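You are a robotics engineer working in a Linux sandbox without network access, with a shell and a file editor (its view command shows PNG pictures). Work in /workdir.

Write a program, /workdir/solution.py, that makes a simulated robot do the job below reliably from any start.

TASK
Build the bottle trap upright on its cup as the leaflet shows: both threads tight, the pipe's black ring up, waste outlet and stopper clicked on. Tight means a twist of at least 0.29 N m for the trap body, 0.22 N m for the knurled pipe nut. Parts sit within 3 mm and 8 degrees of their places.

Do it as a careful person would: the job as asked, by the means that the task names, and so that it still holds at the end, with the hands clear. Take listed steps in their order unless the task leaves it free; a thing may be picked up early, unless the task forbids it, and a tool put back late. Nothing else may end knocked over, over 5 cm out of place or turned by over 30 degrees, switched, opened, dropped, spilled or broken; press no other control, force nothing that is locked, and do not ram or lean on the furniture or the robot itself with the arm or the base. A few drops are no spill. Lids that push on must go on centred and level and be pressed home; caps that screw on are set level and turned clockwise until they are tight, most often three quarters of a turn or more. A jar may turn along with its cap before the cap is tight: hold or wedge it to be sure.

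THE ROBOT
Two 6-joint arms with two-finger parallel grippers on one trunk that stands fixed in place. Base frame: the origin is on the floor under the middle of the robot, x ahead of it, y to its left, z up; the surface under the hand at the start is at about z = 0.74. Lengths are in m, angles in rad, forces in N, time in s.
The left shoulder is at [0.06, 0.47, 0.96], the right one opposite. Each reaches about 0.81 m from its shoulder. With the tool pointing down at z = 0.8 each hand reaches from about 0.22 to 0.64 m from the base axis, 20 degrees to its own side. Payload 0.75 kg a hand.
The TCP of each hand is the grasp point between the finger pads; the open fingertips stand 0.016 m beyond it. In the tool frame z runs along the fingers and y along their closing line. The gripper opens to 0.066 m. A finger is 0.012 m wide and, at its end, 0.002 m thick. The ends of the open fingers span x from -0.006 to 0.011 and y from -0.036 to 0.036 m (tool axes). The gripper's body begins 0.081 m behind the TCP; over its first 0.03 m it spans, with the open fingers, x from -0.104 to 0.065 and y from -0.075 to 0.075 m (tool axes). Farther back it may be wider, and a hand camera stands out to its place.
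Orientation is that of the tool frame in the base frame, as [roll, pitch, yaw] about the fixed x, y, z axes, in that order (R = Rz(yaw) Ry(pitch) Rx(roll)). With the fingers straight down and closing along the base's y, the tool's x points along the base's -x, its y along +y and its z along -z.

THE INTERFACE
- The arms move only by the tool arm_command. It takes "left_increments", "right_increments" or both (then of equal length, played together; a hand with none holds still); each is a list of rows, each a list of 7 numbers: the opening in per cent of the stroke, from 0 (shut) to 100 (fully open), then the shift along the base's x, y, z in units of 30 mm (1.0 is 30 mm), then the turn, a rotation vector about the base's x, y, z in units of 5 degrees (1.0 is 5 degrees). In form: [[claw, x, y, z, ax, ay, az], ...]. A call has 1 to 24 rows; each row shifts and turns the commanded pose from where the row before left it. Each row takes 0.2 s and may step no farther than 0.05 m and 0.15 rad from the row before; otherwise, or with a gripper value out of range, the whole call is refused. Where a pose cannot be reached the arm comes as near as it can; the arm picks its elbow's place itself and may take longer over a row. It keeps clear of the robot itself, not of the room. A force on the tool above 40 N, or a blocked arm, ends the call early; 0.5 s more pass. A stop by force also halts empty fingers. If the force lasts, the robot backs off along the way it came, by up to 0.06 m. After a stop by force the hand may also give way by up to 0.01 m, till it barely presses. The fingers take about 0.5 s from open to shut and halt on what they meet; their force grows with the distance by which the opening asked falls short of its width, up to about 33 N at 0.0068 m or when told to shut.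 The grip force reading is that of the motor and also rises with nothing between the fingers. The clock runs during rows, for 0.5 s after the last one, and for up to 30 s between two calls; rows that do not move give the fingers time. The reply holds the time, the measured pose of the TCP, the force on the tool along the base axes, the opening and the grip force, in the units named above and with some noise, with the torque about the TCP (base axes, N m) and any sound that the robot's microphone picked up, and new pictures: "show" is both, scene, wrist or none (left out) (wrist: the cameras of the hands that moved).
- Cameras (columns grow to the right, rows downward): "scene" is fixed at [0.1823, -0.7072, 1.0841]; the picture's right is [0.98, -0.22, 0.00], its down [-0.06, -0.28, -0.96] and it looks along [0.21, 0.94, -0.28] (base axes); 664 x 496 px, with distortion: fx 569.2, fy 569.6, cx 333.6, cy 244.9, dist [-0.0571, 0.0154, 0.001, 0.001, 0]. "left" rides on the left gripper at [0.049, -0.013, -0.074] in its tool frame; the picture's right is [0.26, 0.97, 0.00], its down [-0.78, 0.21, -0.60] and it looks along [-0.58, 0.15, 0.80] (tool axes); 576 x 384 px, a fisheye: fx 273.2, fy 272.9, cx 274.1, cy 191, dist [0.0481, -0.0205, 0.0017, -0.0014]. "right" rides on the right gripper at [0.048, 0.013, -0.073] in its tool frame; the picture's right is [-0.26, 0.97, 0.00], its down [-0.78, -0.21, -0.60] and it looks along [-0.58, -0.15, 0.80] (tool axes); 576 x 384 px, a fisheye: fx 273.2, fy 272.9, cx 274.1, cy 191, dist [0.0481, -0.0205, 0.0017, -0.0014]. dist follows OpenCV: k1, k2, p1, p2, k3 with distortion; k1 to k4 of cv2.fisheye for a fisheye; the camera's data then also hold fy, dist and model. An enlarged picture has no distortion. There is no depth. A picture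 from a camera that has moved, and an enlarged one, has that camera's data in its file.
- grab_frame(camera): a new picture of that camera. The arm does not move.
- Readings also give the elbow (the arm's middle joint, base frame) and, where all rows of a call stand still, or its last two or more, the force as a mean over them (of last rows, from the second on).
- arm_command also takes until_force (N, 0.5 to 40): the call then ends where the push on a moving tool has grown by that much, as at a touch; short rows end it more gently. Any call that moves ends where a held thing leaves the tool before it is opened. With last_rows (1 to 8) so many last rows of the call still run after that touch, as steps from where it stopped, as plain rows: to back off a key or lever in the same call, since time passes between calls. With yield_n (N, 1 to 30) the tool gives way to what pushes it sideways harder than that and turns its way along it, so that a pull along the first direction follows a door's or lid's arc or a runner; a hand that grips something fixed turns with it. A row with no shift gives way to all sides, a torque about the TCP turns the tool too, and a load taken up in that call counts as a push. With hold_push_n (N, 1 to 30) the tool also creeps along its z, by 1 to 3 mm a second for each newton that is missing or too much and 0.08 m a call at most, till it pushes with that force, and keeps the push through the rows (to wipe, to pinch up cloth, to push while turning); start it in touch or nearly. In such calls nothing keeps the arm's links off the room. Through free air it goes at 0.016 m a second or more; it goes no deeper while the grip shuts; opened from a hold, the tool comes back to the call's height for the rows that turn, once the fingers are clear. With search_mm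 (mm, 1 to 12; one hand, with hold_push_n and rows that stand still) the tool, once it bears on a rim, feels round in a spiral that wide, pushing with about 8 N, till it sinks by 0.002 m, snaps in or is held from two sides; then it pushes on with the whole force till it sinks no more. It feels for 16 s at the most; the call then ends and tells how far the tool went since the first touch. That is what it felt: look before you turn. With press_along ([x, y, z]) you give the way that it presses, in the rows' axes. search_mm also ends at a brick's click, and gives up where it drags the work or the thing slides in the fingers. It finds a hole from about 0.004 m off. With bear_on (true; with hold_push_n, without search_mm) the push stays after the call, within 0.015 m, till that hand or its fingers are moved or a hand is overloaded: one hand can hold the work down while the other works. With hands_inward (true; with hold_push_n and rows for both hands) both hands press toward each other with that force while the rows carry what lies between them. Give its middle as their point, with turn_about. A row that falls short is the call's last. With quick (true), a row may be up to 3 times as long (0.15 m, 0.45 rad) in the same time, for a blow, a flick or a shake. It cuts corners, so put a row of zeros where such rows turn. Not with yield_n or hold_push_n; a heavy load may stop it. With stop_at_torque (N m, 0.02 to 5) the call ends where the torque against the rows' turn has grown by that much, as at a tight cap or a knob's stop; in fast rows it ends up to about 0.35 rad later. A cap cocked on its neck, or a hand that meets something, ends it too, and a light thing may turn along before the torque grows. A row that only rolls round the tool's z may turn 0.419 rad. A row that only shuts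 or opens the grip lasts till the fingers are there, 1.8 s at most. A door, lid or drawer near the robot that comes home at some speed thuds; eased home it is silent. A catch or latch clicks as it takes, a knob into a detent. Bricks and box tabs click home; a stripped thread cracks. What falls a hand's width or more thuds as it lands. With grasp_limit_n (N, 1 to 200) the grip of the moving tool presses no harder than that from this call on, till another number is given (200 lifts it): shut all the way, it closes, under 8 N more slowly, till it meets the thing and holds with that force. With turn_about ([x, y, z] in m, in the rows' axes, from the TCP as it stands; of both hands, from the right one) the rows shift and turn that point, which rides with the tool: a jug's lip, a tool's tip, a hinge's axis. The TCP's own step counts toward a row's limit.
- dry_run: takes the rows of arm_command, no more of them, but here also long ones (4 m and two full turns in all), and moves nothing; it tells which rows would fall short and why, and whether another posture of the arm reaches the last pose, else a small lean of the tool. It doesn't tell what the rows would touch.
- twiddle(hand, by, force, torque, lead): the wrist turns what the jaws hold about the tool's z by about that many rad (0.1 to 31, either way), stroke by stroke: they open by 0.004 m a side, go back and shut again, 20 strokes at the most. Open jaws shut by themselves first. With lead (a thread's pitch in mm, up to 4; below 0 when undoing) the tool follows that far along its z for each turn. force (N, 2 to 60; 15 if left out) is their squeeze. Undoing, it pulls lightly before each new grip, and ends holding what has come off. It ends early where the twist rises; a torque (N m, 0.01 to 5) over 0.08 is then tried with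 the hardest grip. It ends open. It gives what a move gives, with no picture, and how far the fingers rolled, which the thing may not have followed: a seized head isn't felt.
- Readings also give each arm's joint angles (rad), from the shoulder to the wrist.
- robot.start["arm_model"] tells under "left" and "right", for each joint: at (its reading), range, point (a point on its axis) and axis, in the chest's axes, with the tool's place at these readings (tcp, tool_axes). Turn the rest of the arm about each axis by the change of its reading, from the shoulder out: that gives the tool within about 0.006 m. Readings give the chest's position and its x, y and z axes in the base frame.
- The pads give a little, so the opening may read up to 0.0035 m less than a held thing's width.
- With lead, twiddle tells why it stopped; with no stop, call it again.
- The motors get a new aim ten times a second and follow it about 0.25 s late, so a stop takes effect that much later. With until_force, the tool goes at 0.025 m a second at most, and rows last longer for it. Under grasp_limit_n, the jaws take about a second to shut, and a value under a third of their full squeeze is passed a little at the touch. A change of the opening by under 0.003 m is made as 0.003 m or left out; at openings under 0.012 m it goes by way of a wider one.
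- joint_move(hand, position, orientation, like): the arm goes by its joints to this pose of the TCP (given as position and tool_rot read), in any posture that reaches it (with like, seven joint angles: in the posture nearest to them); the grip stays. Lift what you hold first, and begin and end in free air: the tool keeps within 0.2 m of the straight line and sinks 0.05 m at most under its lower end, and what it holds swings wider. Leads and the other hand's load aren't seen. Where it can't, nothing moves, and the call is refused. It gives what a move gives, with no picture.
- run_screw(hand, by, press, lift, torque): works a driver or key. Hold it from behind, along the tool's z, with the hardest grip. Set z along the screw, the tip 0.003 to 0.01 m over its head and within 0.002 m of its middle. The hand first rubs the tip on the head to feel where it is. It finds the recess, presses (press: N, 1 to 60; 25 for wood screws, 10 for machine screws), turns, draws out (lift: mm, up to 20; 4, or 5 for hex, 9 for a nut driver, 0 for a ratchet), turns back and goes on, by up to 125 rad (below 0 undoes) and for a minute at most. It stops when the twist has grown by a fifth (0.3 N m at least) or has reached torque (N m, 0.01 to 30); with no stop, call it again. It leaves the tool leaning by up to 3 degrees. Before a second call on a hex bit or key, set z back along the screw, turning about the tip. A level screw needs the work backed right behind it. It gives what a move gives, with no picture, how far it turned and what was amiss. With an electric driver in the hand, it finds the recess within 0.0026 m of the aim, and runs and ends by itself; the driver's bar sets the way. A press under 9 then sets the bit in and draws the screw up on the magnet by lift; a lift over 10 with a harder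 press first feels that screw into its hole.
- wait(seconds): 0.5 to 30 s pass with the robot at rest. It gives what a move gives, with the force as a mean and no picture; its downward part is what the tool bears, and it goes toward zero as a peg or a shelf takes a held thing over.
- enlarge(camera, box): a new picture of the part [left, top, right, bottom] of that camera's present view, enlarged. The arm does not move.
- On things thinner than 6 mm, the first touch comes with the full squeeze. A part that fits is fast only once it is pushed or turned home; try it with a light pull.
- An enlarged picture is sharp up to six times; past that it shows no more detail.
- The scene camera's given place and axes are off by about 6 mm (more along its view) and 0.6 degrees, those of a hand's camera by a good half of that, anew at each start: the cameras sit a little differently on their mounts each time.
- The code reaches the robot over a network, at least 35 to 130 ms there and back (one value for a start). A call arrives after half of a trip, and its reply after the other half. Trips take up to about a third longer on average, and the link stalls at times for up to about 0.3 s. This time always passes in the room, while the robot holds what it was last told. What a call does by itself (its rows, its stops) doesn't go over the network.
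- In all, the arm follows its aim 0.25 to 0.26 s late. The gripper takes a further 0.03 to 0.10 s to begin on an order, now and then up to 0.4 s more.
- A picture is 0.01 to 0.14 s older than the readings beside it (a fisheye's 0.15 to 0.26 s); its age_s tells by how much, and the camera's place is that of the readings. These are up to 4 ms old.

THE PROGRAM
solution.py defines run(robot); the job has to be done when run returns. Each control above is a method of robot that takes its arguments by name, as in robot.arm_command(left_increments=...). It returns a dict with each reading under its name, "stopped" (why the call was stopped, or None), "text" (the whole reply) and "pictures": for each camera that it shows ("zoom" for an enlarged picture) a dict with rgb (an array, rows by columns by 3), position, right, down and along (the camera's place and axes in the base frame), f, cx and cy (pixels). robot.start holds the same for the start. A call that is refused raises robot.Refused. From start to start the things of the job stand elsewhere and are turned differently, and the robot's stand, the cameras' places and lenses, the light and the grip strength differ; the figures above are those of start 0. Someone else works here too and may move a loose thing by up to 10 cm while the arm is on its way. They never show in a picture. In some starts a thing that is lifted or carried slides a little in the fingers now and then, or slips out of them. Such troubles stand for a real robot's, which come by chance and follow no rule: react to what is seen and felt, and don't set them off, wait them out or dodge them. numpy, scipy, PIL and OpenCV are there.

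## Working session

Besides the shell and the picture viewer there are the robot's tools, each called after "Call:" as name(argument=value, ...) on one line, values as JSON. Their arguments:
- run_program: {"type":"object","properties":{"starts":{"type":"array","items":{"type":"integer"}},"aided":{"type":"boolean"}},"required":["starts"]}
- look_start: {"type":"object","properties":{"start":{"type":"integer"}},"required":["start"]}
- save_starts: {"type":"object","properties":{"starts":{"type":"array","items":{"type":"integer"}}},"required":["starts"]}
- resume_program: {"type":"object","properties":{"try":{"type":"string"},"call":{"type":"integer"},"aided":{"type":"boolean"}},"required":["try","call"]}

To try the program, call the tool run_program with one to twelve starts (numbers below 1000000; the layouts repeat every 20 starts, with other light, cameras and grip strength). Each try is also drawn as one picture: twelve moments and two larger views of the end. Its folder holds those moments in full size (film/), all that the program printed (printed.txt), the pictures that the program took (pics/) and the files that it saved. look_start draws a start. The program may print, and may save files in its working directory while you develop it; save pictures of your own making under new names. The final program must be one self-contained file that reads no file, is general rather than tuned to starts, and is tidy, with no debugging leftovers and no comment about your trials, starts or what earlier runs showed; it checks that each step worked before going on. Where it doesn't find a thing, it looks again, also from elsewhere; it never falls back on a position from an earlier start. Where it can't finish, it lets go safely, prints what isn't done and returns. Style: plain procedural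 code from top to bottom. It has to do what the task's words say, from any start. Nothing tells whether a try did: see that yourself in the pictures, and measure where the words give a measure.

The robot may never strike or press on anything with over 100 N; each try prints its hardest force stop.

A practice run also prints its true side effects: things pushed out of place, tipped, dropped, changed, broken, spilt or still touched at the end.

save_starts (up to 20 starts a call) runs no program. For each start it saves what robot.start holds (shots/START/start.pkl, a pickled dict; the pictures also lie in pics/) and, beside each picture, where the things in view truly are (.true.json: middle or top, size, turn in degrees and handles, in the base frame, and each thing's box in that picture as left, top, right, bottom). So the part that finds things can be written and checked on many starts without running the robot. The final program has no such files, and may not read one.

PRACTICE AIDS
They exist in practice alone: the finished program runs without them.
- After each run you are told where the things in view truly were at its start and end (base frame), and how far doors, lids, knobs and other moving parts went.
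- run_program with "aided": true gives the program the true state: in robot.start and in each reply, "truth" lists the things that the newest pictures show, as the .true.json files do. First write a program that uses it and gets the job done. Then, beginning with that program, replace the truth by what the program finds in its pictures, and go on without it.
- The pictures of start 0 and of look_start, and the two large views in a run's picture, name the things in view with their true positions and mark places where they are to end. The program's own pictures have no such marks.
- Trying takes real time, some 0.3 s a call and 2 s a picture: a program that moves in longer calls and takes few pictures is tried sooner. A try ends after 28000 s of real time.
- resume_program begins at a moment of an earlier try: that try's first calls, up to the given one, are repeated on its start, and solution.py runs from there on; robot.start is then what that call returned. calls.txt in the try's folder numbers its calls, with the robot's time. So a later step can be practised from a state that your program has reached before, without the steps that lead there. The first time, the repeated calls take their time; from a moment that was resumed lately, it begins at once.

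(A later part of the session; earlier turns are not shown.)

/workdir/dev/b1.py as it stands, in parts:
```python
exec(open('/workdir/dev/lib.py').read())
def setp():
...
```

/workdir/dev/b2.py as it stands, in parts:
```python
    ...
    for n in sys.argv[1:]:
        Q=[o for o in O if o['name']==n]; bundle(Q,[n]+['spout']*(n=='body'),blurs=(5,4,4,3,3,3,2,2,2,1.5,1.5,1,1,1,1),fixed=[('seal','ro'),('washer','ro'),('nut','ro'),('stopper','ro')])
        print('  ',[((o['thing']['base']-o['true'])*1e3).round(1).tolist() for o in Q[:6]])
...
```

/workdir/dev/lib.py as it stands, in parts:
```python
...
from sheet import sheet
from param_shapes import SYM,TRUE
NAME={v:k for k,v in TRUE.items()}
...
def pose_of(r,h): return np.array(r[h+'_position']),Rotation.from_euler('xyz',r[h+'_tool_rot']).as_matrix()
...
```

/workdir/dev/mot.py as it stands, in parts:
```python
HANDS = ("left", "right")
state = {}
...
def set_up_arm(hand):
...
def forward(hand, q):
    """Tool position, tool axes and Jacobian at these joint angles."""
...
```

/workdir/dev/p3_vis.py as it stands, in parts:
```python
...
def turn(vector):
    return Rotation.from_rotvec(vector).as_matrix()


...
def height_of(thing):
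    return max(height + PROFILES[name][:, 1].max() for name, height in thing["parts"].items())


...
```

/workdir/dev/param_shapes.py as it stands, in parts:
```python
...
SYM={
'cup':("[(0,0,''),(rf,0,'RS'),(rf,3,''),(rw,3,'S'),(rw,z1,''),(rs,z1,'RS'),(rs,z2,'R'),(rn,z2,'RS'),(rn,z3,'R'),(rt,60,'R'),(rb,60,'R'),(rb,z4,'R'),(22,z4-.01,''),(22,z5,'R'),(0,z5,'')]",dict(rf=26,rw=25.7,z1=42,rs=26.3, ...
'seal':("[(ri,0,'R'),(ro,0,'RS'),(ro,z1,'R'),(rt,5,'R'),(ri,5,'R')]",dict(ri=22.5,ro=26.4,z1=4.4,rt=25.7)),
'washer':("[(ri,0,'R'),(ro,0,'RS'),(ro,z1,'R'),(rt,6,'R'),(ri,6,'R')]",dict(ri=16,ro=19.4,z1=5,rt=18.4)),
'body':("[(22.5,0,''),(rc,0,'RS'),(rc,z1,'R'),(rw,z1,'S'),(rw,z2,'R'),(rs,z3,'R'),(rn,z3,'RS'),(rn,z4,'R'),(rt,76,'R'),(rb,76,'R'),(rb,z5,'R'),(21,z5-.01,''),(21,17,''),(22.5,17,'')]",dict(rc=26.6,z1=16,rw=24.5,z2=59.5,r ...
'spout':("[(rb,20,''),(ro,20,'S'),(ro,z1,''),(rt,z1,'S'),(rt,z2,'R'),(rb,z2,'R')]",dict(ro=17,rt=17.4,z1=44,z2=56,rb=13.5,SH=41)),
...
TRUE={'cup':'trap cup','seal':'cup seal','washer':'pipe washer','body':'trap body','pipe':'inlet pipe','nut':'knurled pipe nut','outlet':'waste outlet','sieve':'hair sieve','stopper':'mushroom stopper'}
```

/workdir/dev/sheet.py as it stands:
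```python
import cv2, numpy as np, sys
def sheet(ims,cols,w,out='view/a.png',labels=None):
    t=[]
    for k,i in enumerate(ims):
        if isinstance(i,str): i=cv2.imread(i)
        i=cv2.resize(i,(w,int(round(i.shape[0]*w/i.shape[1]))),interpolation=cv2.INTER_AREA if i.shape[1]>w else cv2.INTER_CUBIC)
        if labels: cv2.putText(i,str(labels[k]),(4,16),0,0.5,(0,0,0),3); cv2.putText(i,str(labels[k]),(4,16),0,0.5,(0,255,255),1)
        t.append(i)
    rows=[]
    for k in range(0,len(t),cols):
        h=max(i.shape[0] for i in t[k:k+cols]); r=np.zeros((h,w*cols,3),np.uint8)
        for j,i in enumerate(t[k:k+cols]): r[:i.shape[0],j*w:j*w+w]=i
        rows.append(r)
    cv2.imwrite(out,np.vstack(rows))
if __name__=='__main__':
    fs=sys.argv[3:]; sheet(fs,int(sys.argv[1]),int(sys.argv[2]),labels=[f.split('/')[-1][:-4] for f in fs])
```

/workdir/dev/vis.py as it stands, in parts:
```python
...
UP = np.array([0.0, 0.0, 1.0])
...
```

View /workdir/view/body.png

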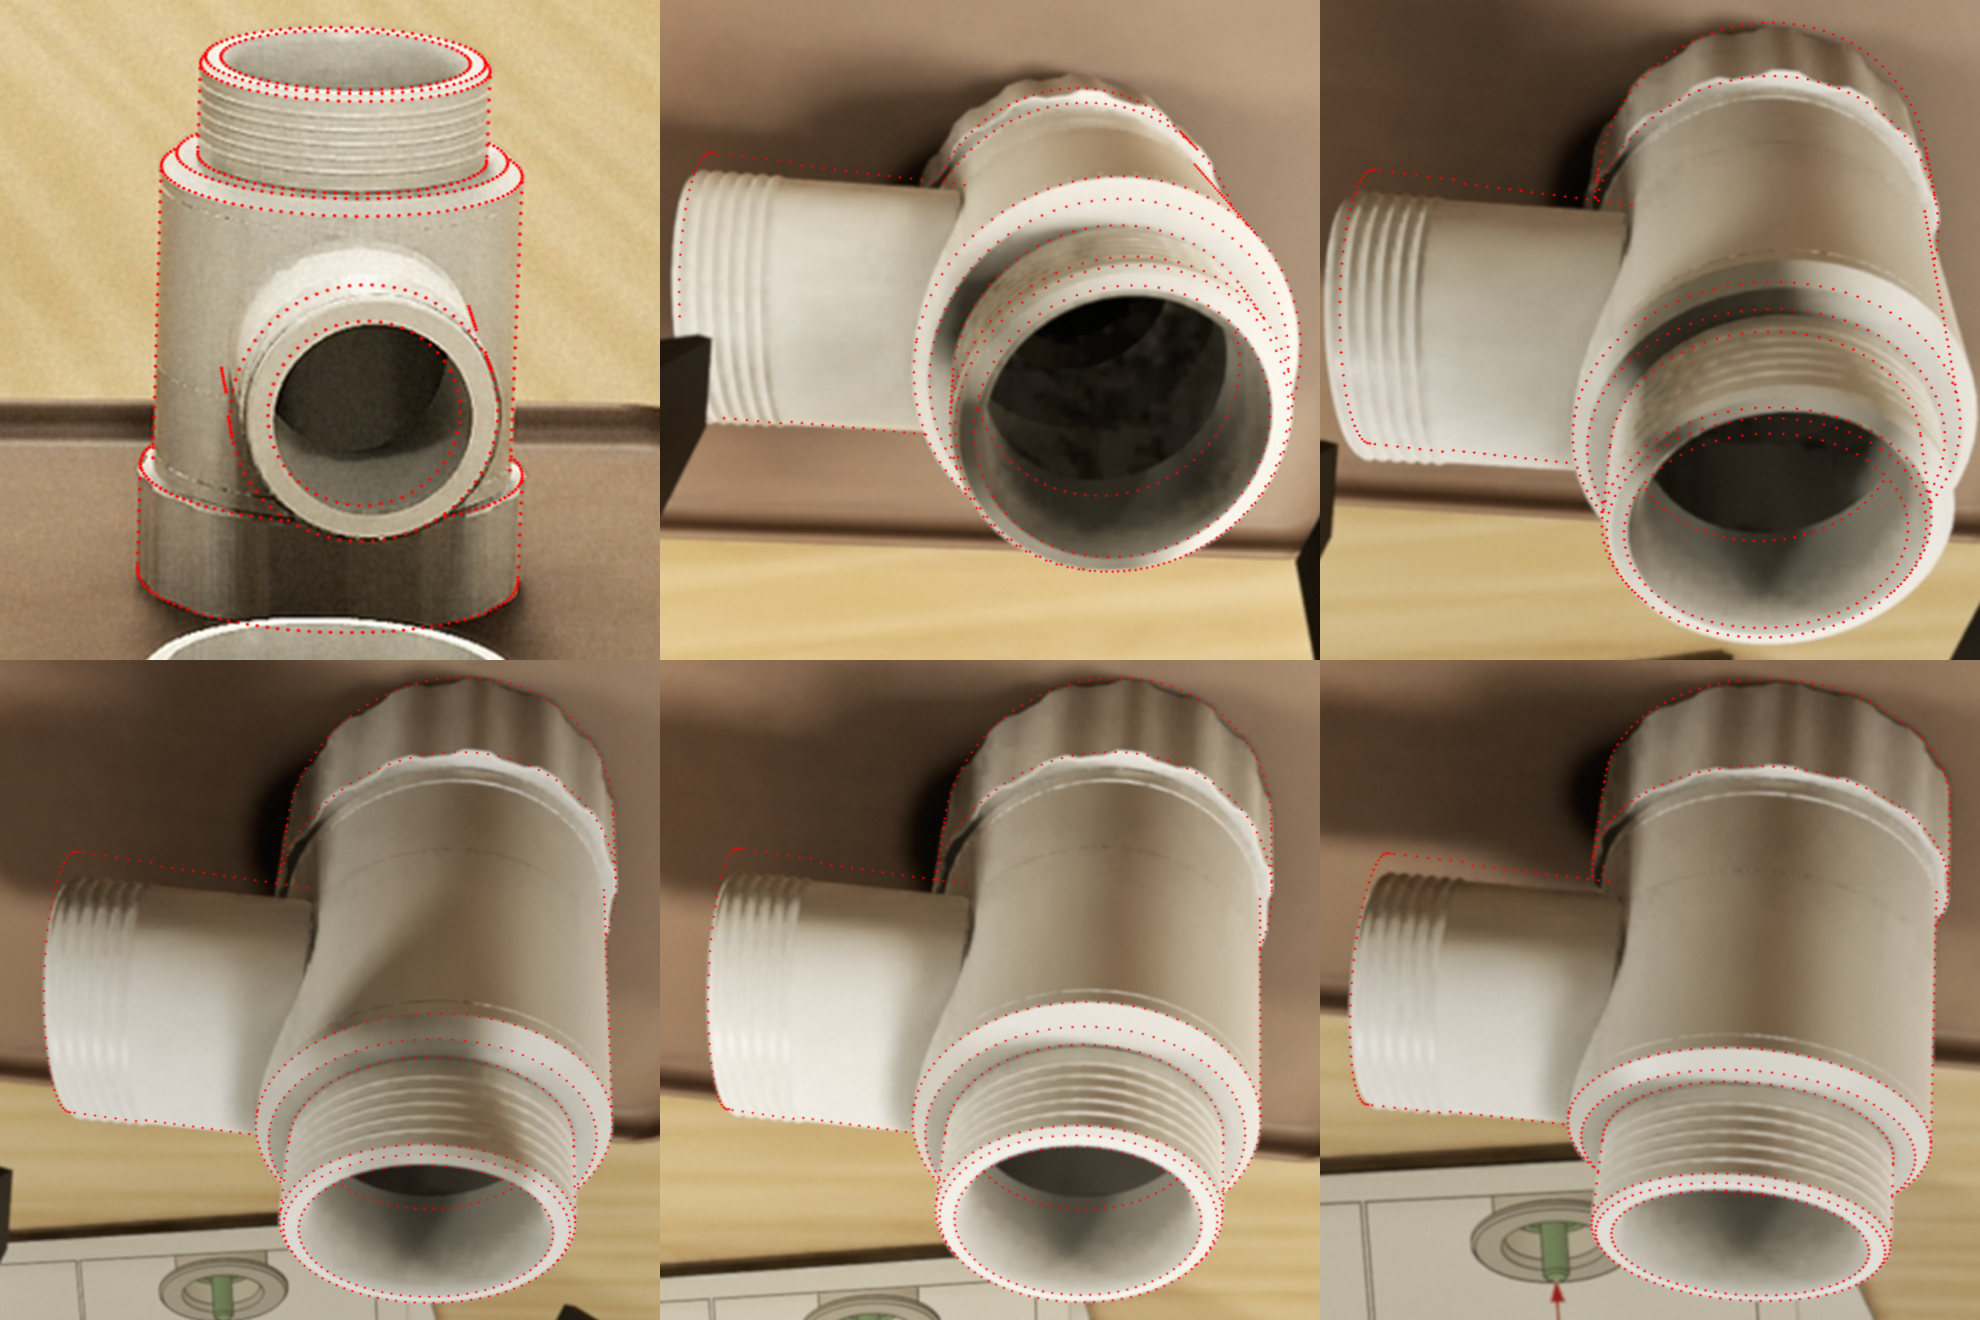

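```bash
cd /workdir; python3 - <<'EOF'
s=open('dev/param_shapes.py').read()
s=s[:s.index("SYM={")]+'''SYM={
'cup':("[(0,0,''),(rw,0,'RS'),(rw,z1,''),(rs,z1,'RS'),(rs,z2,'R'),(rn,z2,'RS'),(rn,z3,'R'),(rt,60,'R'),(rb,60,'R'),(rb,z4,'R'),(22,z4-.01,''),(22,z5,'R'),(0,z5,'')]",dict(rw=26.05,z1=42.3,rs=26.8,z2=45.4,rn=22.5,z3=58.8,rt=21.6,rb=19.34,z4=42,z5=4.4)),
'seal':("[(ri,0,'R'),(ro,0,'RS'),(ro,zt,'R'),(ri,zt,'R')]",dict(ri=23.6,ro=26.8,zt=5)),
'washer':("[(ri,0,'R'),(ro,0,'RS'),(ro,z1,'R'),(ro-(zt-z1),zt,'R'),(ri,zt,'R')]",dict(ri=17.1,ro=19.8,z1=5.3,zt=6)),
'body':("[(23.5,0,''),(rc,0,'RS'),(rc,z1,'R'),(rw,z1,'S'),(rw,z2,'R'),(rs,z3,'R'),(rn,z3,'RS'),(rn,z4,'R'),(rt,76,'R'),(rb,76,'R'),(rb,z5,'R'),(21,z5-.01,''),(21,17,''),(23.5,17,'')]",dict(rc=27.1,z1=16,rw=25.5,z2=60,rs=23.4,z3=62,rn=20.4,z4=75,rt=19.6,rb=17.3,z5=62)),
'spout':("[(rb,20,''),(ro,20,'S'),(ro,z1,''),(rt,z1,'S'),(rt,z2,'R'),(rb,z2,'R')]",dict(ro=16.2,rt=16.6,z1=44,z2=56,rb=13,SH=41)),
'pipe':("[(rb,0,''),(ro,0,'RS'),(ro,z1,'RS'),(ro,z2,'RS'),(ro,z3,'R'),(rt,100,'R'),(rb,100,'R')]",dict(rb=12.8,ro=16.02,z1=88.97,z2=94.6,z3=98.6,rt=14.85)),
'nut':("[(ri,0,'R'),(rf,0,'RS'),(rf,z1,''),(ro,z1,'S'),(ro,z2,'R'),(rt,zt,'R'),(rb,zt,'R'),(rb,z3,'R'),(ri,z3,'')]",dict(ri=21.5,rf=24.8,z1=16,ro=25,z2=18.5,rt=23.5,rb=16.6,z3=17,zt=20)),
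'outlet':("[(16.5,0,''),(rw,0,'RS'),(rw,z1,''),(ro,z1,'RS'),(ro,z2,'R'),(rt,40,'R'),(rm,40,'R'),(rb,z3,'R'),(rb,z4,''),(rl,z4,'R'),(rl,z5,'R'),(16.5,z5,'')]",dict(rw=20.2,z1=37.3,ro=28.6,z2=38.7,rt=27.4,rm=18.2,rb=16.7,z3=37.6,z4=18,rl=13,z5=15)),
'sieve':("[(0,0,''),(ro,0,'RS'),(ro,z1,'R'),(ro-(z2-z1),z2,'R'),(ri,z2,'R'),(ri,2,''),(rs,2,'S'),(rs,z3,'R'),(rp,34,'R'),(0,34,'')]",dict(ro=16.4,z1=9.6,z2=10.3,ri=12.5,rs=4.57,z3=32.9,rp=3.54)),
'stopper':("[(0,0,''),(rg,0,'RS'),(rg,z1,''),(ro,z1,'RS'),(ro,z2,'RS'),(22,z2+(zt-z2)*.35,'S'),(16,z2+(zt-z2)*.66,'S'),(9,z2+(zt-z2)*.89,''),(0,zt,'')]",dict(rg=24.2,z1=5,ro=27,z2=11,zt=19)),
}
'''+s[s.index("TRUE="):]
open('dev/param_shapes.py','w').write(s)
EOF
python3 dev/b1.py >/dev/null; python3 dev/b2.py cup seal washer body pipe nut outlet sieve stopper
cat > dev/b3.py <<'EOF'
exec(open('/workdir/dev/b1.py').read().split("if __name__")[0])
from scipy.optimize import least_squares
O=[o for o in pickle.load(open('/tmp/O2.pkl','rb')) if o['cam']=='scene']; at=O[0]['view']['at']
M=np.array([o['thing']['base']+o['thing']['axis']*height_of(o['thing'])/2-at for o in O]); T=np.array([o['true']+UP*height_of(o['thing'])/2 for o in O])
def res(x):
    d=T-at-x[:3]; m=M@turn(x[3:]).T; return np.r_[(np.cross(m/np.linalg.norm(m,axis=1)[:,None],d)/3e-4).ravel(),x[:3]/0.015]
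r=least_squares(res,np.zeros(6)); print(r.x[:3]*1e3,np.degrees(r.x[3:]),r.fun.std(),np.sqrt(np.diag(np.linalg.inv(r.jac.T@r.jac)))[:3]*1e3)
for o,m,t in zip(O,M,T): print(o['name'],round(np.linalg.norm(t-at-r.x[:3])/np.linalg.norm(m),4),np.degrees(turn(r.x[3:])@o['thing']['axis'])[:2])
EOF
python3 dev/b3.py; python3 dev/sheet.py 2 1000 view/cup.png view/body.png view/outlet.png view/sieve.png view/washer.png view/stopper.png
```

```text
cup {'rw': 26.24, 'z1': 42.3, 'rs': 26.97, 'z2': 45.39, 'rn': 22.53, 'z3': 58.6, 'rt': 22.41, 'rb': 19.52, 'z4': 41.14, 'z5': 4.66}
  match [0.77 0.81 0.73 0.72 0.73 0.76 0.73 0.67 0.67 0.73 0.69 0.73 0.73]
   [[-10.8, 12.2, 1.7], [-6.5, -13.1, -0.1], [-4.5, -8.1, -0.5], [-0.9, -6.0, 2.1], [3.6, -0.3, 3.7], [3.1, -1.6, 4.0]]
seal {'ri': 23.58, 'ro': 26.8, 'zt': 4.66}
  match [0.88 0.87 0.82 0.78 0.81 0.79]
   [[-15.3, -3.4, 8.9], [-3.4, -9.3, 2.7], [-2.2, -4.5, 0.9], [0.4, 0.3, 3.1], [-2.2, -4.9, 2.0], [0.7, -0.1, 8.5]]
washer {'ri': 17.0, 'ro': 19.8, 'z1': 5.58, 'zt': 5.59}
  match [0.92 0.84 0.73 0.78 0.83 0.8  0.79 0.77]
   [[-17.3, -7.1, 10.2], [-1.3, -8.3, 4.1], [-1.1, -2.5, 2.2], [-0.1, 2.2, 3.5], [1.1, 9.8, 4.9], [0.7, 8.4, 6.0]]
body {'rc': 27.4, 'z1': 16.07, 'rw': 25.49, 'z2': 59.86, 'rs': 23.26, 'z3': 62.66, 'rn': 20.36, 'z4': 74.87, 'rt': 20.14, 'rb': 17.65, 'z5': 61.68}
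spout {'ro': 16.99, 'rt': 17.28, 'z1': 44.0, 'z2': 55.74, 'rb': 12.59, 'SH': 40.05}
  match [0.76 0.69 0.61 0.62 0.62 0.64 0.62 0.68]
   [[-9.9, 26.5, 3.4], [2.5, 1.1, 0.6], [2.5, 6.4, -0.4], [3.7, 10.2, 1.7], [5.5, 16.8, 3.6], [5.6, 15.3, 4.6]]
pipe {'rb': 12.92, 'ro': 16.16, 'z1': 88.91, 'z2': 94.58, 'z3': 98.63, 'rt': 14.99}
  match [0.87 0.86 0.91 0.91 0.85 0.85 0.91 0.81]
   [[-6.2, 14.4, -1.0], [-9.1, 4.0, -0.7], [-6.1, 0.9, -0.4], [-6.5, 1.8, -1.3], [-4.6, -1.0, -2.0], [-4.8, 0.1, -2.6]]
nut {'ri': 21.42, 'rf': 24.98, 'z1': 16.0, 'ro': 25, 'z2': 18.57, 'rt': 23.5, 'rb': 16.63, 'z3': 16.9, 'zt': 20.16}
  match [0.83 0.82 0.8  0.85 0.84 0.84 0.84 0.83 0.77 0.77 0.74 0.77 0.77 0.77 0.77]
   [[-9.5, 4.3, 3.8], [-6.1, 0.3, 1.0], [-2.9, -2.8, 0.5], [0.4, -4.7, -0.3], [5.4, -9.3, -1.6], [4.3, -8.7, -1.9]]
outlet {'rw': 20.47, 'z1': 37.31, 'ro': 28.97, 'z2': 38.69, 'rt': 27.79, 'rm': 18.43, 'rb': 16.9, 'z3': 37.1, 'z4': 17.3, 'rl': 11.78, 'z5': 14.48}
  match [0.88 0.91 0.91 0.87 0.84 0.86 0.83 0.84]
   [[-7.8, 7.8, 1.0], [-6.4, 3.1, 1.1], [-6.3, 2.4, -0.0], [-3.2, -1.4, -0.4], [-0.3, -6.8, -1.5], [-0.5, -6.4, -1.5]]
sieve {'ro': 16.57, 'z1': 10.19, 'z2': 10.21, 'ri': 12.65, 'rs': 4.62, 'z3': 32.91, 'rp': 3.59}
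  match [0.85 0.89 0.88 0.84 0.83 0.84 0.83 0.82]
   [[-5.4, 18.2, -3.3], [-5.6, 2.4, -3.3], [-2.6, -0.4, -2.4], [0.5, -2.9, -2.8], [5.5, -4.9, -4.2], [5.9, -4.8, -5.2]]
stopper {'rg': 24.0, 'z1': 5.0, 'ro': 27, 'z2': 11.04, 'zt': 18.99}
  match [0.56 0.84 0.85 0.87 0.78 0.82 0.87 0.83]
   [[-9.4, 7.6, 1.9], [-6.4, 1.9, 3.9], [-2.2, -1.2, 4.2], [-0.1, -4.7, 3.4], [4.5, -10.0, 2.2], [3.5, -9.5, 1.8]]
[ 3.52 -0.5   3.5 ] [-0.54  0.16 -0.67] 2.042863541538301 [0.92 0.84 1.13]
cup 0.9935 [ 0.35 -0.93]
seal 1.0088 [0.71 0.17]
pipe 0.9873 [0.74 0.29]
washer 1.0124 [ 0.61 -0.09]
sieve 0.9807 [ 0.54 -0.21]
body 0.982 [0.93 0.44]
nut 1.0021 [0.69 0.28]
outlet 0.9975 [ 0.53 -0.02]
stopper 0.9991 [ 0.03 -4.18]
```

View /workdir/view/a.png

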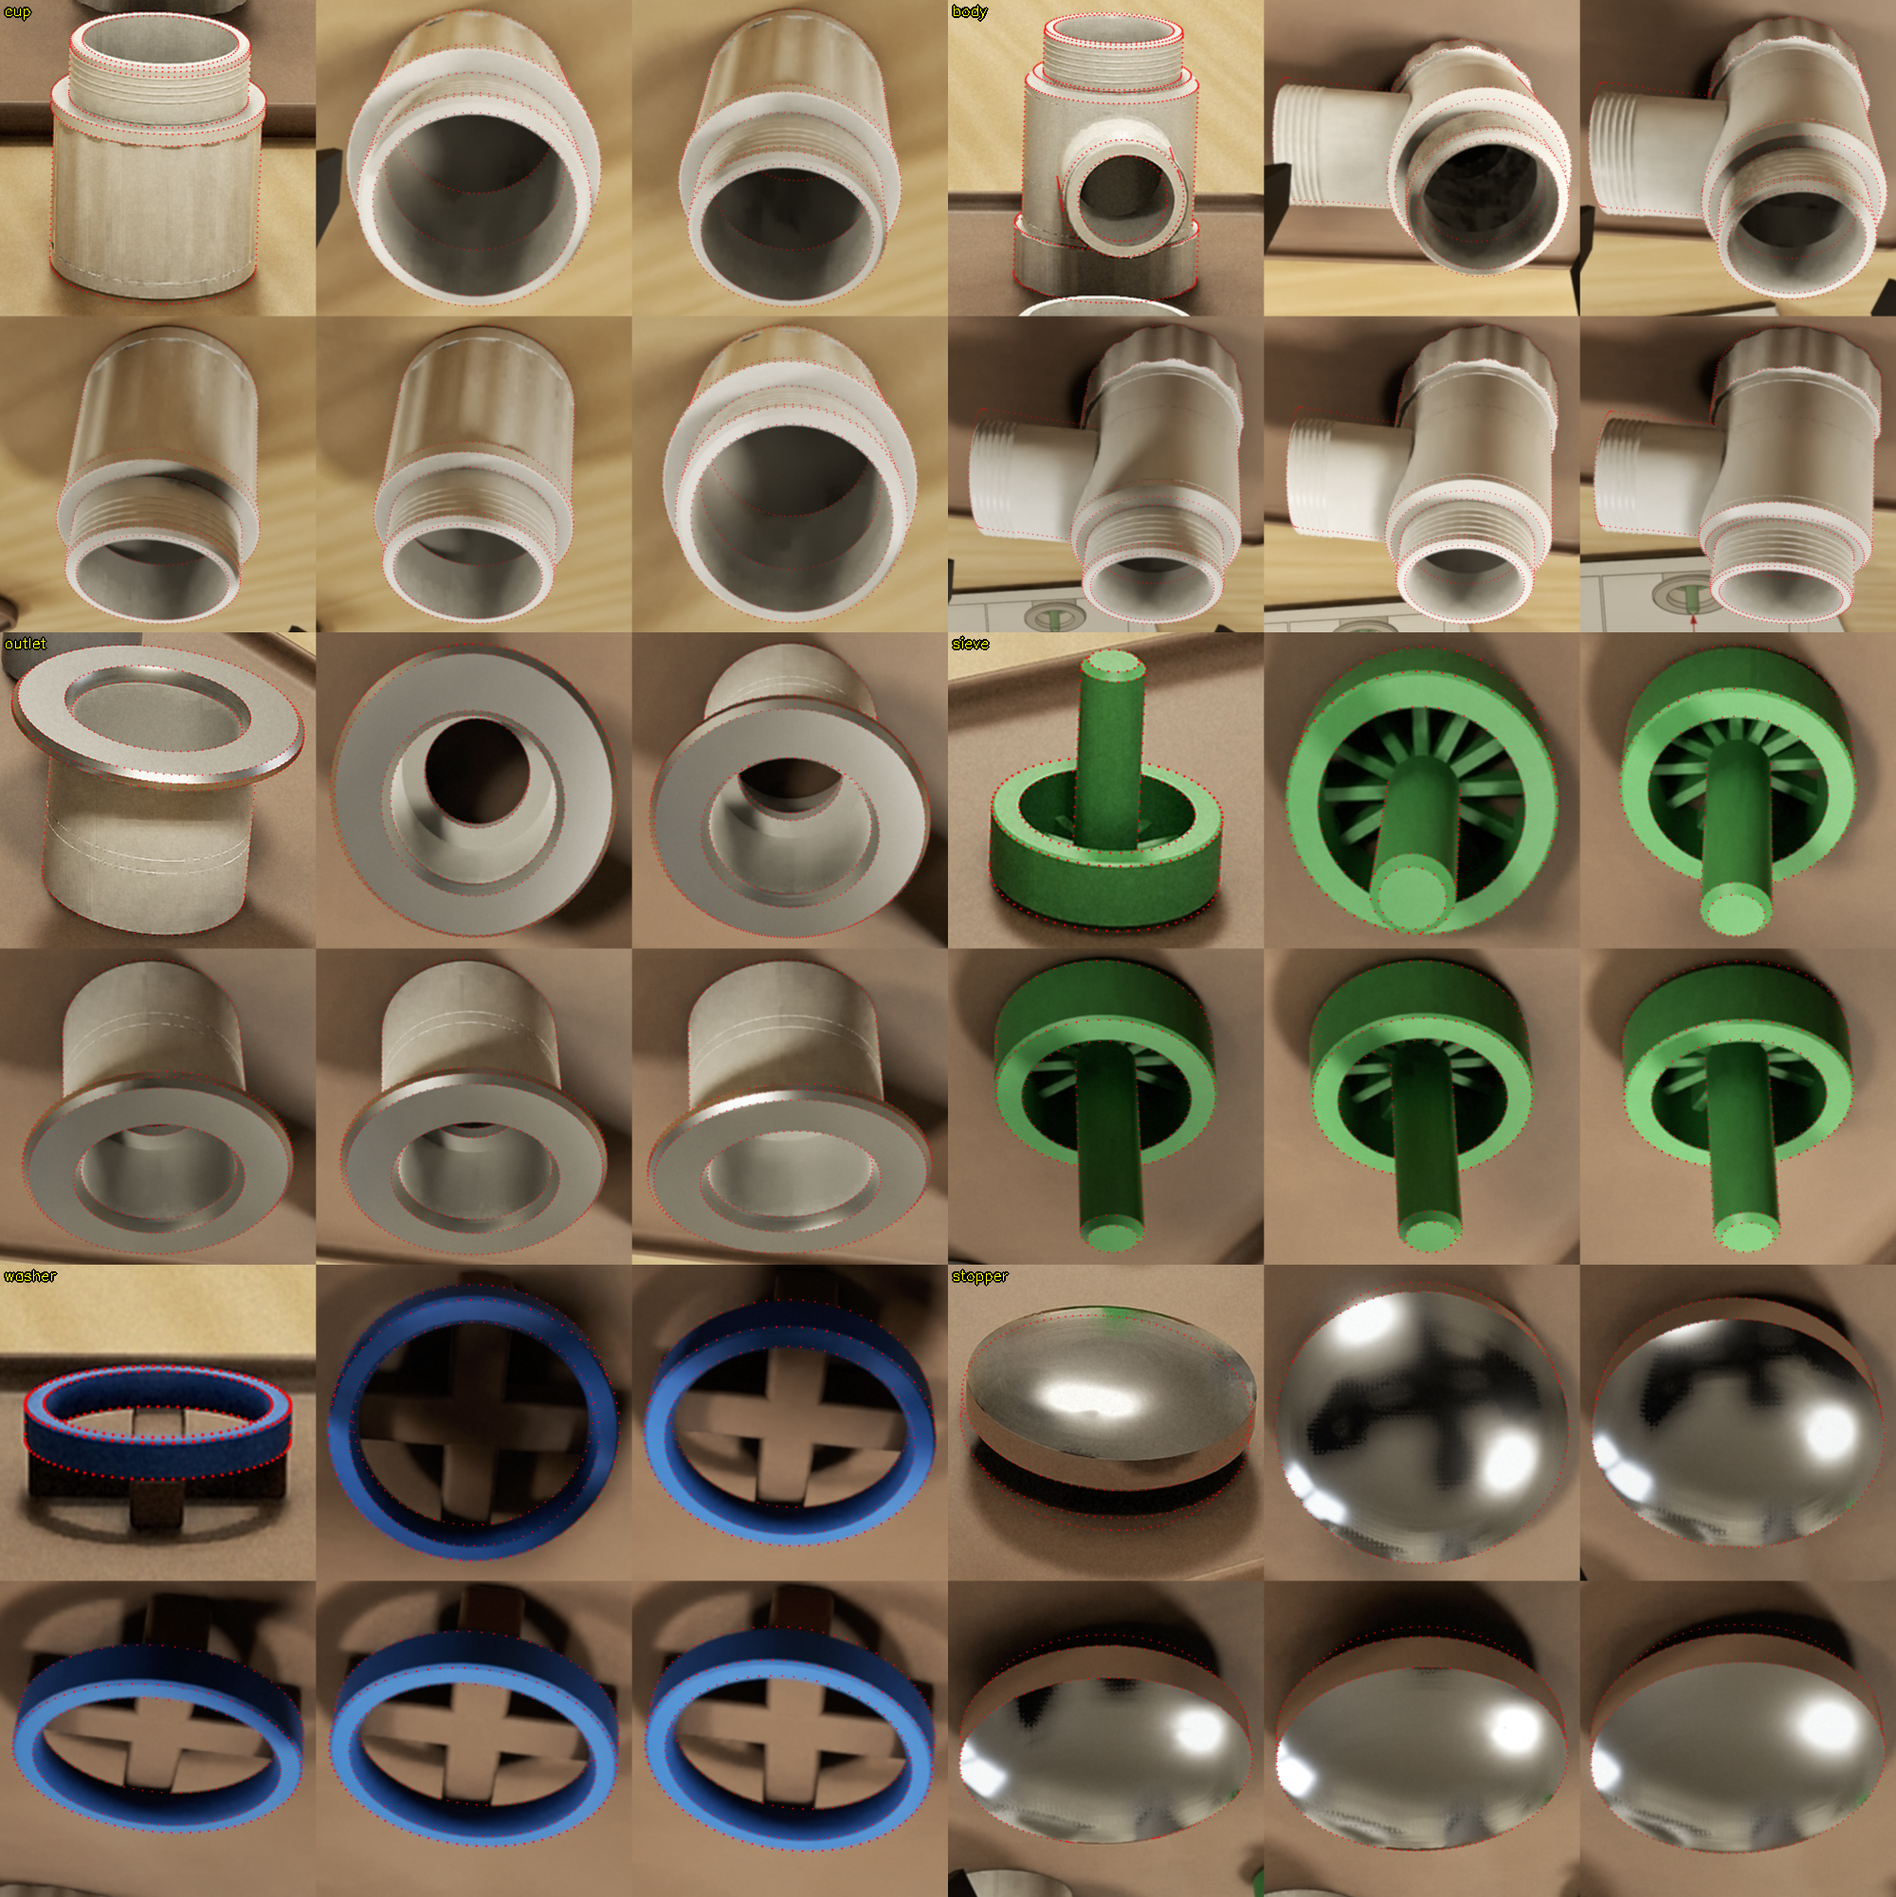

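```bash
cd /workdir; python3 - <<'EOF'
s=open('dev/param_shapes.py').read()
s=s[:s.index("SYM={")]+'''SYM={
'cup':("[(0,0,''),(rw-zb,0,''),(rw,zb,'RS'),(rw,z1,''),(rs,z1,'RS'),(rs,z2,'R'),(rn,z2,'RS'),(rn,z3,'R'),(rn-(60-z3),60,'R'),(rb,60,'R'),(rb,z4,'R'),(22,z4-.01,''),(22,z5,'R'),(0,z5,'')]",dict(zb=0.3,rw=26.2,z1=42.3,rs=27,z2=45.4,rn=22.5,z3=58.8,rb=19.5,z4=41.3,z5=4.5)),
'seal':("[(ri,0,'R'),(ro-zb,0,''),(ro,zb,'RS'),(ro,z1,'R'),(ro-(5-z1),5,''),(ri,5,'R')]",dict(ri=23.8,ro=27,zb=0.3,z1=4.7)),
'washer':("[(ri,0,'R'),(ro-zb,0,''),(ro,zb,'RS'),(ro,z1,'R'),(ro-(6-z1),6,''),(ri,6,'R')]",dict(ri=17.2,ro=20,zb=0.3,z1=5.5)),
'body':("[(23.5,0,''),(rc-zb,0,''),(rc,zb,'RS'),(rc,z1,'R'),(rw,z1,'S'),(rw,z2,'R'),(rs,z3,''),(rn,z3,'RS'),(rn,z4,'R'),(rn-(76-z4),76,'R'),(rb,76,'R'),(rb,z5,'R'),(21,z5-.01,''),(21,17,''),(23.5,17,'')]",dict(zb=1,rc=26.8,z1=17,rw=25,z2=60,rs=23,z3=62.5,rn=20,z4=75,rb=17.2,z5=62.5)),
'spout':("[(rb,20,''),(ro,20,'S'),(ro,z1,''),(rt,z1,'S'),(rt,z2,'R'),(rb,z2,'R')]",dict(ro=15.5,rt=16,z1=44,z2=55,rb=12.3,SH=41)),
'pipe':("[(rb,0,''),(ro-zb,0,''),(ro,zb,'RS'),(ro,z1,'RS'),(ro,z2,'RS'),(ro,z3,'R'),(rt,100,'R'),(rb,100,'R')]",dict(zb=1,rb=12.8,ro=16,z1=89,z2=94.6,z3=98.6,rt=14.85)),
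'nut':("[(ri,0,'R'),(rf,0,'RS'),(rf,z1,''),(ro,z1,'S'),(ro,z2,'R'),(rt,zt,'R'),(rb,zt,'R'),(rb,z3,'R'),(ri,z3,'')]",dict(ri=21.4,rf=24.9,z1=16,ro=25,z2=18.5,rt=23.5,rb=16.6,z3=16.9,zt=20.1)),
'outlet':("[(16.5,0,''),(rw-zb,0,''),(rw,zb,'RS'),(rw,z1,''),(ro,z1,'RS'),(ro,z2,'R'),(rt,40,'R'),(rm,40,'R'),(rb,z3,'R'),(rb,z4,''),(rl,z4,'R'),(rl,z5,'R'),(16.5,z5,'')]",dict(zb=0.2,rw=20.5,z1=37.3,ro=29,z2=38.7,rt=27.8,rm=18.4,rb=16.9,z3=37.2,z4=17.3,rl=11.8,z5=14.5)),
'sieve':("[(0,0,''),(ro-zb,0,''),(ro,zb,'RS'),(ro,z1,'R'),(ro-(z2-z1),z2,'R'),(ri,z2,'R'),(ri,2,''),(rs,2,'S'),(rs,z3,'R'),(rp,34,'R'),(0,34,'')]",dict(zb=1,ro=16.2,z1=10,z2=10.8,ri=12.4,rs=4.5,z3=32.9,rp=3.5)),
'stopper':("[(0,0,''),(rg,0,'RS'),(rg,z1,''),(ro,z1,'RS'),(ro,z2,'RS'),(22,z2+(zt-z2)*.35,'S'),(16,z2+(zt-z2)*.66,'S'),(9,z2+(zt-z2)*.89,''),(0,zt,'')]",dict(rg=24.2,z1=5,ro=27,z2=11,zt=19)),
}
FIXED=[('cup','rs'),('seal','ro'),('washer','ro'),('body','rw'),('pipe','ro'),('nut','ro'),('outlet','ro'),('sieve','ro'),('stopper','ro'),('stopper','z2')]
'''+s[s.index("TRUE="):]
open('dev/param_shapes.py','w').write(s)
s=open('dev/b2.py').read()
s=s.replace("fixed=[('seal','ro'),('washer','ro'),('nut','ro'),('stopper','ro')]","fixed=FIXED").replace("blurs=(5,4,4,3,3,3,2,2,2,1.5,1.5,1,1,1,1)","blurs=(3,3,2,2,2,1.5,1.5,1,1,1,1)")
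s=s.replace("if __name__","""def dump():
    s=open('dev/param_shapes.py').read(); pickle.dump(SYM,open('dev/sym.pkl','wb'))
    t='\\n# Half cross-sections of the parts as (radius, height, marks) in mm. R marks a rim that shows as an edge,\\n# S a face that gives a silhouette.\\nSECTIONS = {\\n'
    for k,v in SECTIONS.items(): t+=f'    "{k}": '+str([(round(r,1),round(z,1),m) for r,z,m in v]).replace("'",'"').replace('.0,',',')+',\\n'
    t+='}\\nPROFILES = {name: np.array([corner[:2] for corner in section]) / 1000 for name, section in SECTIONS.items()}\\nSPOUT_HEIGHT = %.4f\\n'%SPOUT_HEIGHT
    open('dev/p2_shapes.py','w').write(t)
if __name__""")+"    dump()\n"
open('dev/b2.py','w').write(s)
s=open('dev/lib.py').read().replace("import SYM,TRUE","import SYM,TRUE,FIXED"); open('dev/lib.py','w').write(s)
EOF
python3 dev/b1.py >/dev/null; python3 dev/b2.py cup seal washer body pipe nut outlet sieve stopper; python3 dev/b3.py
cat > dev/b4.py <<'EOF'
exec(open('/workdir/dev/lib.py').read()); exec(open('dev/mot.py').read())
from scipy.optimize import least_squares
class Rb: pass
rb=Rb(); rb.start=pickle.load(open('shots/0/start.pkl','rb')); state.update(robot=rb,reading=rb.start)
for h in HANDS: set_up_arm(h)
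O=pickle.load(open('/tmp/O2.pkl','rb'))
for h in HANDS:
    Q=[o for o in O if o['cam']==h and o['thing']['match']>0.6]; rows=[]
    for o in Q:
        q=np.delete(o['last'][h+'_joint angles'],2); p,R=pose_of(o['last'],h); J=forward(h,q)[2]; t=o['thing']; H=height_of(t)
        top=t['base']+H*t['axis']; Jp=J[:3]+np.cross(J[3:].T,top-p).T
        rows.append((top-(o['true']+H*UP),t['axis'][:2],Jp,np.cross(J[3:].T,t['axis']).T[:2],J,q))
    for mode in (0,1,2):
        def res(x):
            out=[]
            for e,a,Jp,Ja,J,q in rows:
                d=x[:6].copy()
                if mode>=1: d[1:5]+=x[9:13]*-J[2,1:5]
                if mode>=2: d[1]+=x[13]*np.sin(q[1]); d[4]+=x[14]*np.tanh(-J[2,4]/0.01)
                out.append(np.r_[(e+Jp@d+x[6:9])/1e-3,(a+Ja@d)/0.007])
            return np.r_[np.concatenate(out),x[:6]/0.05,x[6:9]/0.003,x[9:]/0.2]
        r=least_squares(res,np.zeros(15),loss='soft_l1'); f=r.fun[:-15].reshape(-1,5); print(h,mode,np.degrees(r.x[:6]),r.x[6:9]*1e3,np.degrees(r.x[9:]),'rms',f.std(0)*[1,1,1,.4,.4])
    for o,x in zip(Q,f): print('  ',o['run'],o['name'],x*[1,1,1,.4,.4])
EOF
python3 dev/b4.py
```

```text
[ 3.52 -0.5   3.49] [-0.54  0.16 -0.67] 2.0429259176242605 [0.92 0.84 1.13]
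cup 0.9935 [ 0.35 -0.93]
seal 1.0088 [0.71 0.17]
pipe 0.9873 [0.74 0.29]
washer 1.0124 [ 0.61 -0.09]
sieve 0.9807 [ 0.54 -0.21]
body 0.982 [0.93 0.44]
nut 1.0021 [0.69 0.28]
outlet 0.9975 [ 0.53 -0.02]
stopper 0.9991 [ 0.03 -4.18]  File "/workdir/dev/b2.py", line 1
    exec(open('/workdir/dev/b1.py').read().split("def dump():
                                                 ^
SyntaxError: unterminated string literal (detected at line 1)
Traceback (most recent call last):
  File "/workdir/dev/b4.py", line 10, in <module>
    q=np.delete(o['last'][h+'_joint angles'],2); p,R=pose_of(o['last'],h); J=forward(h,q)[2]; t=o['thing']; H=height_of(t)
                                                                                                              ~~~~~~~~~^^^
  File "<string>", line 190, in height_of
  File "<string>", line 190, in <genexpr>
NameError: name 'PROFILES' is not defined
```

```bash
cd /workdir; python3 - <<'EOF'
s=open('dev/b2.py').read()
i=s.index('def dump():'); j=s.index('if __name__',i)
s=s[:i]+s[j:]
open('dev/b2.py','w').write(s)
EOF
head -c 300 dev/b2.py; python3 dev/b2.py cup seal washer body pipe nut outlet sieve stopper; python3 dev/b3.py; python3 dev/b4.py
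```

```text
exec(open('/workdir/dev/b1.py').read().split("if __name__")[0])
def bundle(O,names,blurs=(3,3,2,2,1.5,1,1,1),fixed=(),sig0=0.5):
    keys=[(n,k) for n in names for k in SYM[n][1] if (n,k) not in fixed]; x0=np.array([SYM[n][1][k] for n,k in keys],float)
    for blur in blurs:
        dP={}
        focup {'zb': 0.84, 'rw': 26.19, 'z1': 41.44, 'rs': 27, 'z2': 44.58, 'rn': 22.53, 'z3': 59.02, 'rb': 19.45, 'z4': 40.88, 'z5': 4.68}
  match [0.87 0.8  0.8  0.85 0.86 0.88 0.77 0.75 0.73 0.77 0.73 0.77 0.78]
   [[-11.3, 10.6, 2.5], [-6.6, -13.0, 0.5], [-4.7, -7.9, -0.0], [-1.3, -5.7, 2.6], [3.1, 0.0, 4.2], [2.7, -1.3, 4.5]]
seal {'ri': 23.68, 'ro': 27, 'zb': 0.51, 'z1': 4.6}
  match [0.85 0.85 0.84 0.79 0.88 0.87]
   [[-14.6, 1.6, 7.2], [-3.0, -9.5, 1.5], [-1.9, -4.6, 0.1], [0.7, 0.2, 2.6], [-1.8, -5.1, 1.2], [1.6, -0.6, 7.5]]
washer {'ri': 17.09, 'ro': 20, 'zb': 0.37, 'z1': 5.53}
  match [0.92 0.86 0.8  0.87 0.9  0.9  0.86 0.91]
   [[-15.9, -0.3, 7.9], [-0.8, -8.4, 2.4], [-0.5, -2.6, 0.8], [0.6, 2.1, 2.6], [1.9, 9.7, 4.2], [2.0, 8.2, 4.8]]
body {'zb': 1.48, 'rc': 26.75, 'z1': 17.11, 'rw': 25, 'z2': 60.28, 'rs': 23.0, 'z3': 62.88, 'rn': 20.03, 'z4': 75.21, 'rb': 17.24, 'z5': 61.89}
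spout {'ro': 15.89, 'rt': 15.78, 'z1': 44.0, 'z2': 54.98, 'rb': 12.27, 'SH': 40.79}
  match [0.75 0.67 0.67 0.73 0.75 0.75 0.68 0.78]
   [[-16.2, 6.1, 8.7], [1.2, 1.1, 4.0], [1.1, 6.2, 1.6], [1.4, 10.3, 3.4], [2.7, 16.9, 4.9], [2.5, 15.6, 6.3]]
pipe {'zb': 1.23, 'rb': 12.79, 'ro': 16, 'z1': 89.0, 'z2': 94.62, 'z3': 98.64, 'rt': 14.85}
  match [0.87 0.86 0.92 0.91 0.85 0.85 0.91 0.81]
   [[-9.1, 8.3, 1.3], [-9.6, 3.7, 1.1], [-6.6, 0.7, 0.6], [-7.3, 1.4, -0.3], [-5.0, -1.3, -1.4], [-6.0, -0.7, -1.6]]
nut {'ri': 21.42, 'rf': 24.98, 'z1': 16.0, 'ro': 25, 'z2': 18.56, 'rt': 23.5, 'rb': 16.63, 'z3': 16.88, 'zt': 20.16}
  match [0.83 0.82 0.8  0.85 0.84 0.84 0.84 0.83 0.77 0.77 0.74 0.77 0.77 0.77 0.77]
   [[-9.5, 4.4, 3.8], [-6.1, 0.3, 1.0], [-2.9, -2.8, 0.5], [0.4, -4.7, -0.3], [5.3, -9.3, -1.6], [4.3, -8.7, -1.9]]
outlet {'zb': 0.38, 'rw': 20.53, 'z1': 37.31, 'ro': 29, 'z2': 38.68, 'rt': 27.82, 'rm': 18.44, 'rb': 16.93, 'z3': 37.09, 'z4': 17.17, 'rl': 11.8, 'z5': 14.35}
  match [0.91 0.91 0.91 0.88 0.87 0.89 0.84 0.87]
   [[-8.0, 7.4, 1.1], [-6.2, 3.2, 0.5], [-6.1, 2.5, -0.6], [-3.0, -1.4, -0.7], [0.4, -6.5, -2.0], [0.1, -6.1, -1.9]]
sieve {'zb': 0.93, 'ro': 16.2, 'z1': 10.84, 'z2': 10.86, 'ri': 12.39, 'rs': 4.53, 'z3': 32.92, 'rp': 3.52}
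  match [0.85 0.89 0.88 0.84 0.85 0.85 0.83 0.85]
   [[-11.1, 1.9, 4.8], [-6.7, 1.6, 0.9], [-3.7, -1.1, 0.2], [-1.3, -4.2, -0.5], [3.0, -6.6, -2.4], [3.1, -6.9, -2.7]]
stopper {'rg': 24.04, 'z1': 4.98, 'ro': 27, 'z2': 11, 'zt': 18.98}
  match [0.55 0.84 0.85 0.87 0.78 0.82 0.86 0.83]
   [[-5.8, 17.0, -5.7], [-6.4, 1.9, 3.9], [-2.2, -1.2, 4.2], [-0.2, -4.7, 3.4], [4.4, -10.0, 2.2], [3.5, -9.5, 1.9]]
[ 3.37 -0.09  3.71] [-0.56  0.11 -0.67] 1.7776679282475087 [0.92 0.84 1.13]
cup 0.9946 [0.63 0.14]
seal 1.0034 [0.68 0.22]
pipe 0.9965 [0.71 0.31]
washer 1.0055 [0.63 0.18]
sieve 1.0067 [ 0.56 -0.02]
body 1.0016 [0.73 0.1 ]
nut 1.0018 [0.65 0.29]
outlet 0.9978 [0.59 0.18]
stopper 0.9789 [ 0.13 -1.96]
left 0 [ 1.63 -0.54  0.87 -3.63  1.3   0.64] [11.03 -0.88 -1.12] [0. 0. 0. 0. 0. 0.] rms [1.07 5.56 0.92 0.2  0.15]
left 1 [ 1.62 -0.42  0.77 -3.63  1.26  0.65] [11.   -0.97 -0.84] [-0.2   0.43 -0.97 -0.59  0.    0.  ] rms [1.05 5.57 0.91 0.21 0.15]
left 2 [ 1.6  -0.49  0.77 -3.64  1.28  0.65] [10.66 -0.91 -0.73] [ 0.27  0.16 -0.99 -1.66 -0.2   0.09] rms [1.06 5.6  0.89 0.2  0.15]
   007_start0 cup [-0.1   0.01 -1.    0.07  0.07]
   007_start0 cup [-0.28 -0.22 -0.84  0.13  0.09]
   007_start0 cup [-0.43 -0.55 -0.44 -0.02 -0.01]
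   007_start0 cup [-0.3  -1.07 -0.24 -0.09 -0.03]
   007_start0 cup [-0.56 -0.8  -0.88 -0.04 -0.07]
   007_start0 body [ 3.02 13.56  3.1   0.    0.12]
   007_start0 body [ 3.05 13.13  1.49  0.04  0.23]
   007_start0 body [ 1.83 12.98  0.99  0.27  0.11]
   007_start0 body [ 1.47 12.4   0.75  0.15  0.  ]
   007_start0 body [ 1.02 12.73  1.16  0.12  0.01]
   007_start0 washer [-0.23 -0.46  0.55  0.51 -0.33]
   007_start0 washer [ 0.23 -0.84  0.18 -0.07  0.34]
   007_start0 washer [-0.2  -1.17 -0.04 -0.15  0.21]
   007_start0 washer [-0.11 -1.62  0.29 -0.22  0.19]
   007_start0 washer [-0.6  -1.14 -0.31 -0.16  0.1 ]
   007_start0 seal [-0.2   0.68 -0.66  0.72 -0.29]
   007_start0 seal [ 0.05  0.08 -0.52 -0.04  0.3 ]
   007_start0 seal [-0.54 -0.15 -0.15 -0.08  0.32]
   004_start0 body [ 2.82 13.08  1.74  0.34  0.06]
   004_start0 body [-0.7  12.65  0.67  0.18  0.05]
   004_start0 washer [-0.11 -0.73  0.44  0.11  0.03]
   004_start0 washer [-0.61 -1.   -0.22 -0.28  0.09]
   004_start0 seal [-0.1   0.49 -0.18 -0.07  0.21]
   004_start0 seal [-0.71  0.32 -1.37 -0.18  0.02]
   006_start0 cup [ 0.11 -0.45 -0.46  0.08  0.13]
   006_start0 cup [-0.47  0.14 -0.21  0.09 -0.14]
   006_start0 cup [-0.02  0.04 -0.2  -0.09  0.  ]
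   006_start0 cup [ 0.16 -0.27 -0.1   0.05  0.1 ]
   006_start0 cup [-0.01 -0.4  -0.07  0.15  0.06]
   006_start0 cup [-0.54 -0.39 -0.15  0.18 -0.18]
   006_start0 cup [-0.05 -0.12 -0.06  0.03  0.04]
right 0 [ 1.06 -0.65  0.59 -3.18 -0.92 -4.71] [-0.93  2.67 -3.28] [0. 0. 0. 0. 0. 0.] rms [0.53 0.44 1.31 0.25 0.19]
right 1 [ 1.   -0.48  0.6  -3.17 -0.97 -4.71] [-0.9   3.28 -2.88] [-0.39  0.44 -0.77 -1.63  0.    0.  ] rms [0.59 0.44 1.31 0.21 0.17]
right 2 [ 1.01 -0.4   0.53 -3.17 -0.92 -4.71] [-0.54  3.59 -3.44] [-1.16  1.02 -0.82 -1.15  0.34 -0.04] rms [0.58 0.45 1.28 0.21 0.16]
   007_start0 nut [-0.31 -0.39 -0.6  -0.15  0.15]
   007_start0 nut [-0.1  -0.61 -0.58 -0.33 -0.03]
   007_start0 nut [ 0.2  -0.25 -0.4  -0.17 -0.13]
   007_start0 nut [ 0.9  -0.49  0.14 -0.06  0.02]
   007_start0 nut [-0.16  0.1  -0.24 -0.07  0.02]
   007_start0 sieve [-0.13  0.25 -0.07 -0.07  0.09]
   007_start0 sieve [-0.13  0.19 -0.37 -0.08  0.09]
   007_start0 sieve [-0.19 -0.12  0.04  0.08  0.13]
   007_start0 sieve [ 0.89  1.18 -0.18  0.45  0.17]
   007_start0 sieve [ 1.28  0.51 -0.7   0.32  0.35]
   007_start0 stopper [-1.22  0.07  2.15 -0.44 -0.23]
   007_start0 stopper [-0.6   0.26  2.89 -0.23 -0.29]
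   007_start0 stopper [-0.43  0.42  3.32  0.21 -0.04]
   007_start0 stopper [ 0.23  0.34  3.7  -0.03  0.14]
   007_start0 stopper [-0.18  0.37  3.35 -0.03  0.08]
   007_start0 outlet [-0.14  0.14 -0.49  0.04  0.04]
   007_start0 outlet [-0.53 -0.02 -1.44  0.07  0.  ]
   007_start0 outlet [-0.06 -0.06 -0.42  0.08  0.05]
   007_start0 outlet [ 0.03 -0.27 -0.2   0.26 -0.08]
   007_start0 outlet [ 0.23 -0.31 -0.02  0.2   0.04]
   007_start0 pipe [ 0.13  0.46  0.75 -0.11 -0.12]
   007_start0 pipe [-0.1   0.29  0.57 -0.02  0.05]
   007_start0 pipe [-0.47 -0.29  0.58 -0.02 -0.02]
   007_start0 pipe [-0.47 -0.74  0.69  0.1  -0.03]
   007_start0 pipe [-0.64 -1.    0.28  0.22  0.  ]
   004_start0 nut [ 0.1  -0.42 -0.62 -0.34 -0.25]
   004_start0 nut [ 0.42 -0.54 -0.27 -0.06 -0.05]
   004_start0 stopper [-0.25  0.49  2.86 -0.13  0.06]
   004_start0 stopper [0.1  0.11 2.56 0.01 0.09]
   004_start0 outlet [ 0.23  0.25 -0.4  -0.04  0.15]
   004_start0 outlet [ 0.68 -0.35 -0.25  0.1  -0.01]
   004_start0 sieve [-0.15  0.32  0.18  0.03  0.11]
   004_start0 sieve [ 1.65  0.85 -0.79  0.31  0.42]
   004_start0 pipe [-0.06 -0.15  0.62 -0.09 -0.04]
   004_start0 pipe [1.82 0.47 0.06 0.44 0.44]
   006_start0 nut [-0.25 -0.81 -0.9  -0.3   0.09]
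   006_start0 nut [ 0.19  0.49 -0.36 -0.3  -0.37]
   006_start0 nut [ 0.29 -0.2  -0.67 -0.31 -0.24]
   006_start0 nut [-0.17 -0.36 -0.38 -0.19  0.04]
   006_start0 nut [-0.38 -0.11 -0.3   0.02  0.04]
   006_start0 nut [-0.14  0.16 -0.53  0.06 -0.19]
   006_start0 nut [-0.07 -0.5  -0.41 -0.26  0.09]
```

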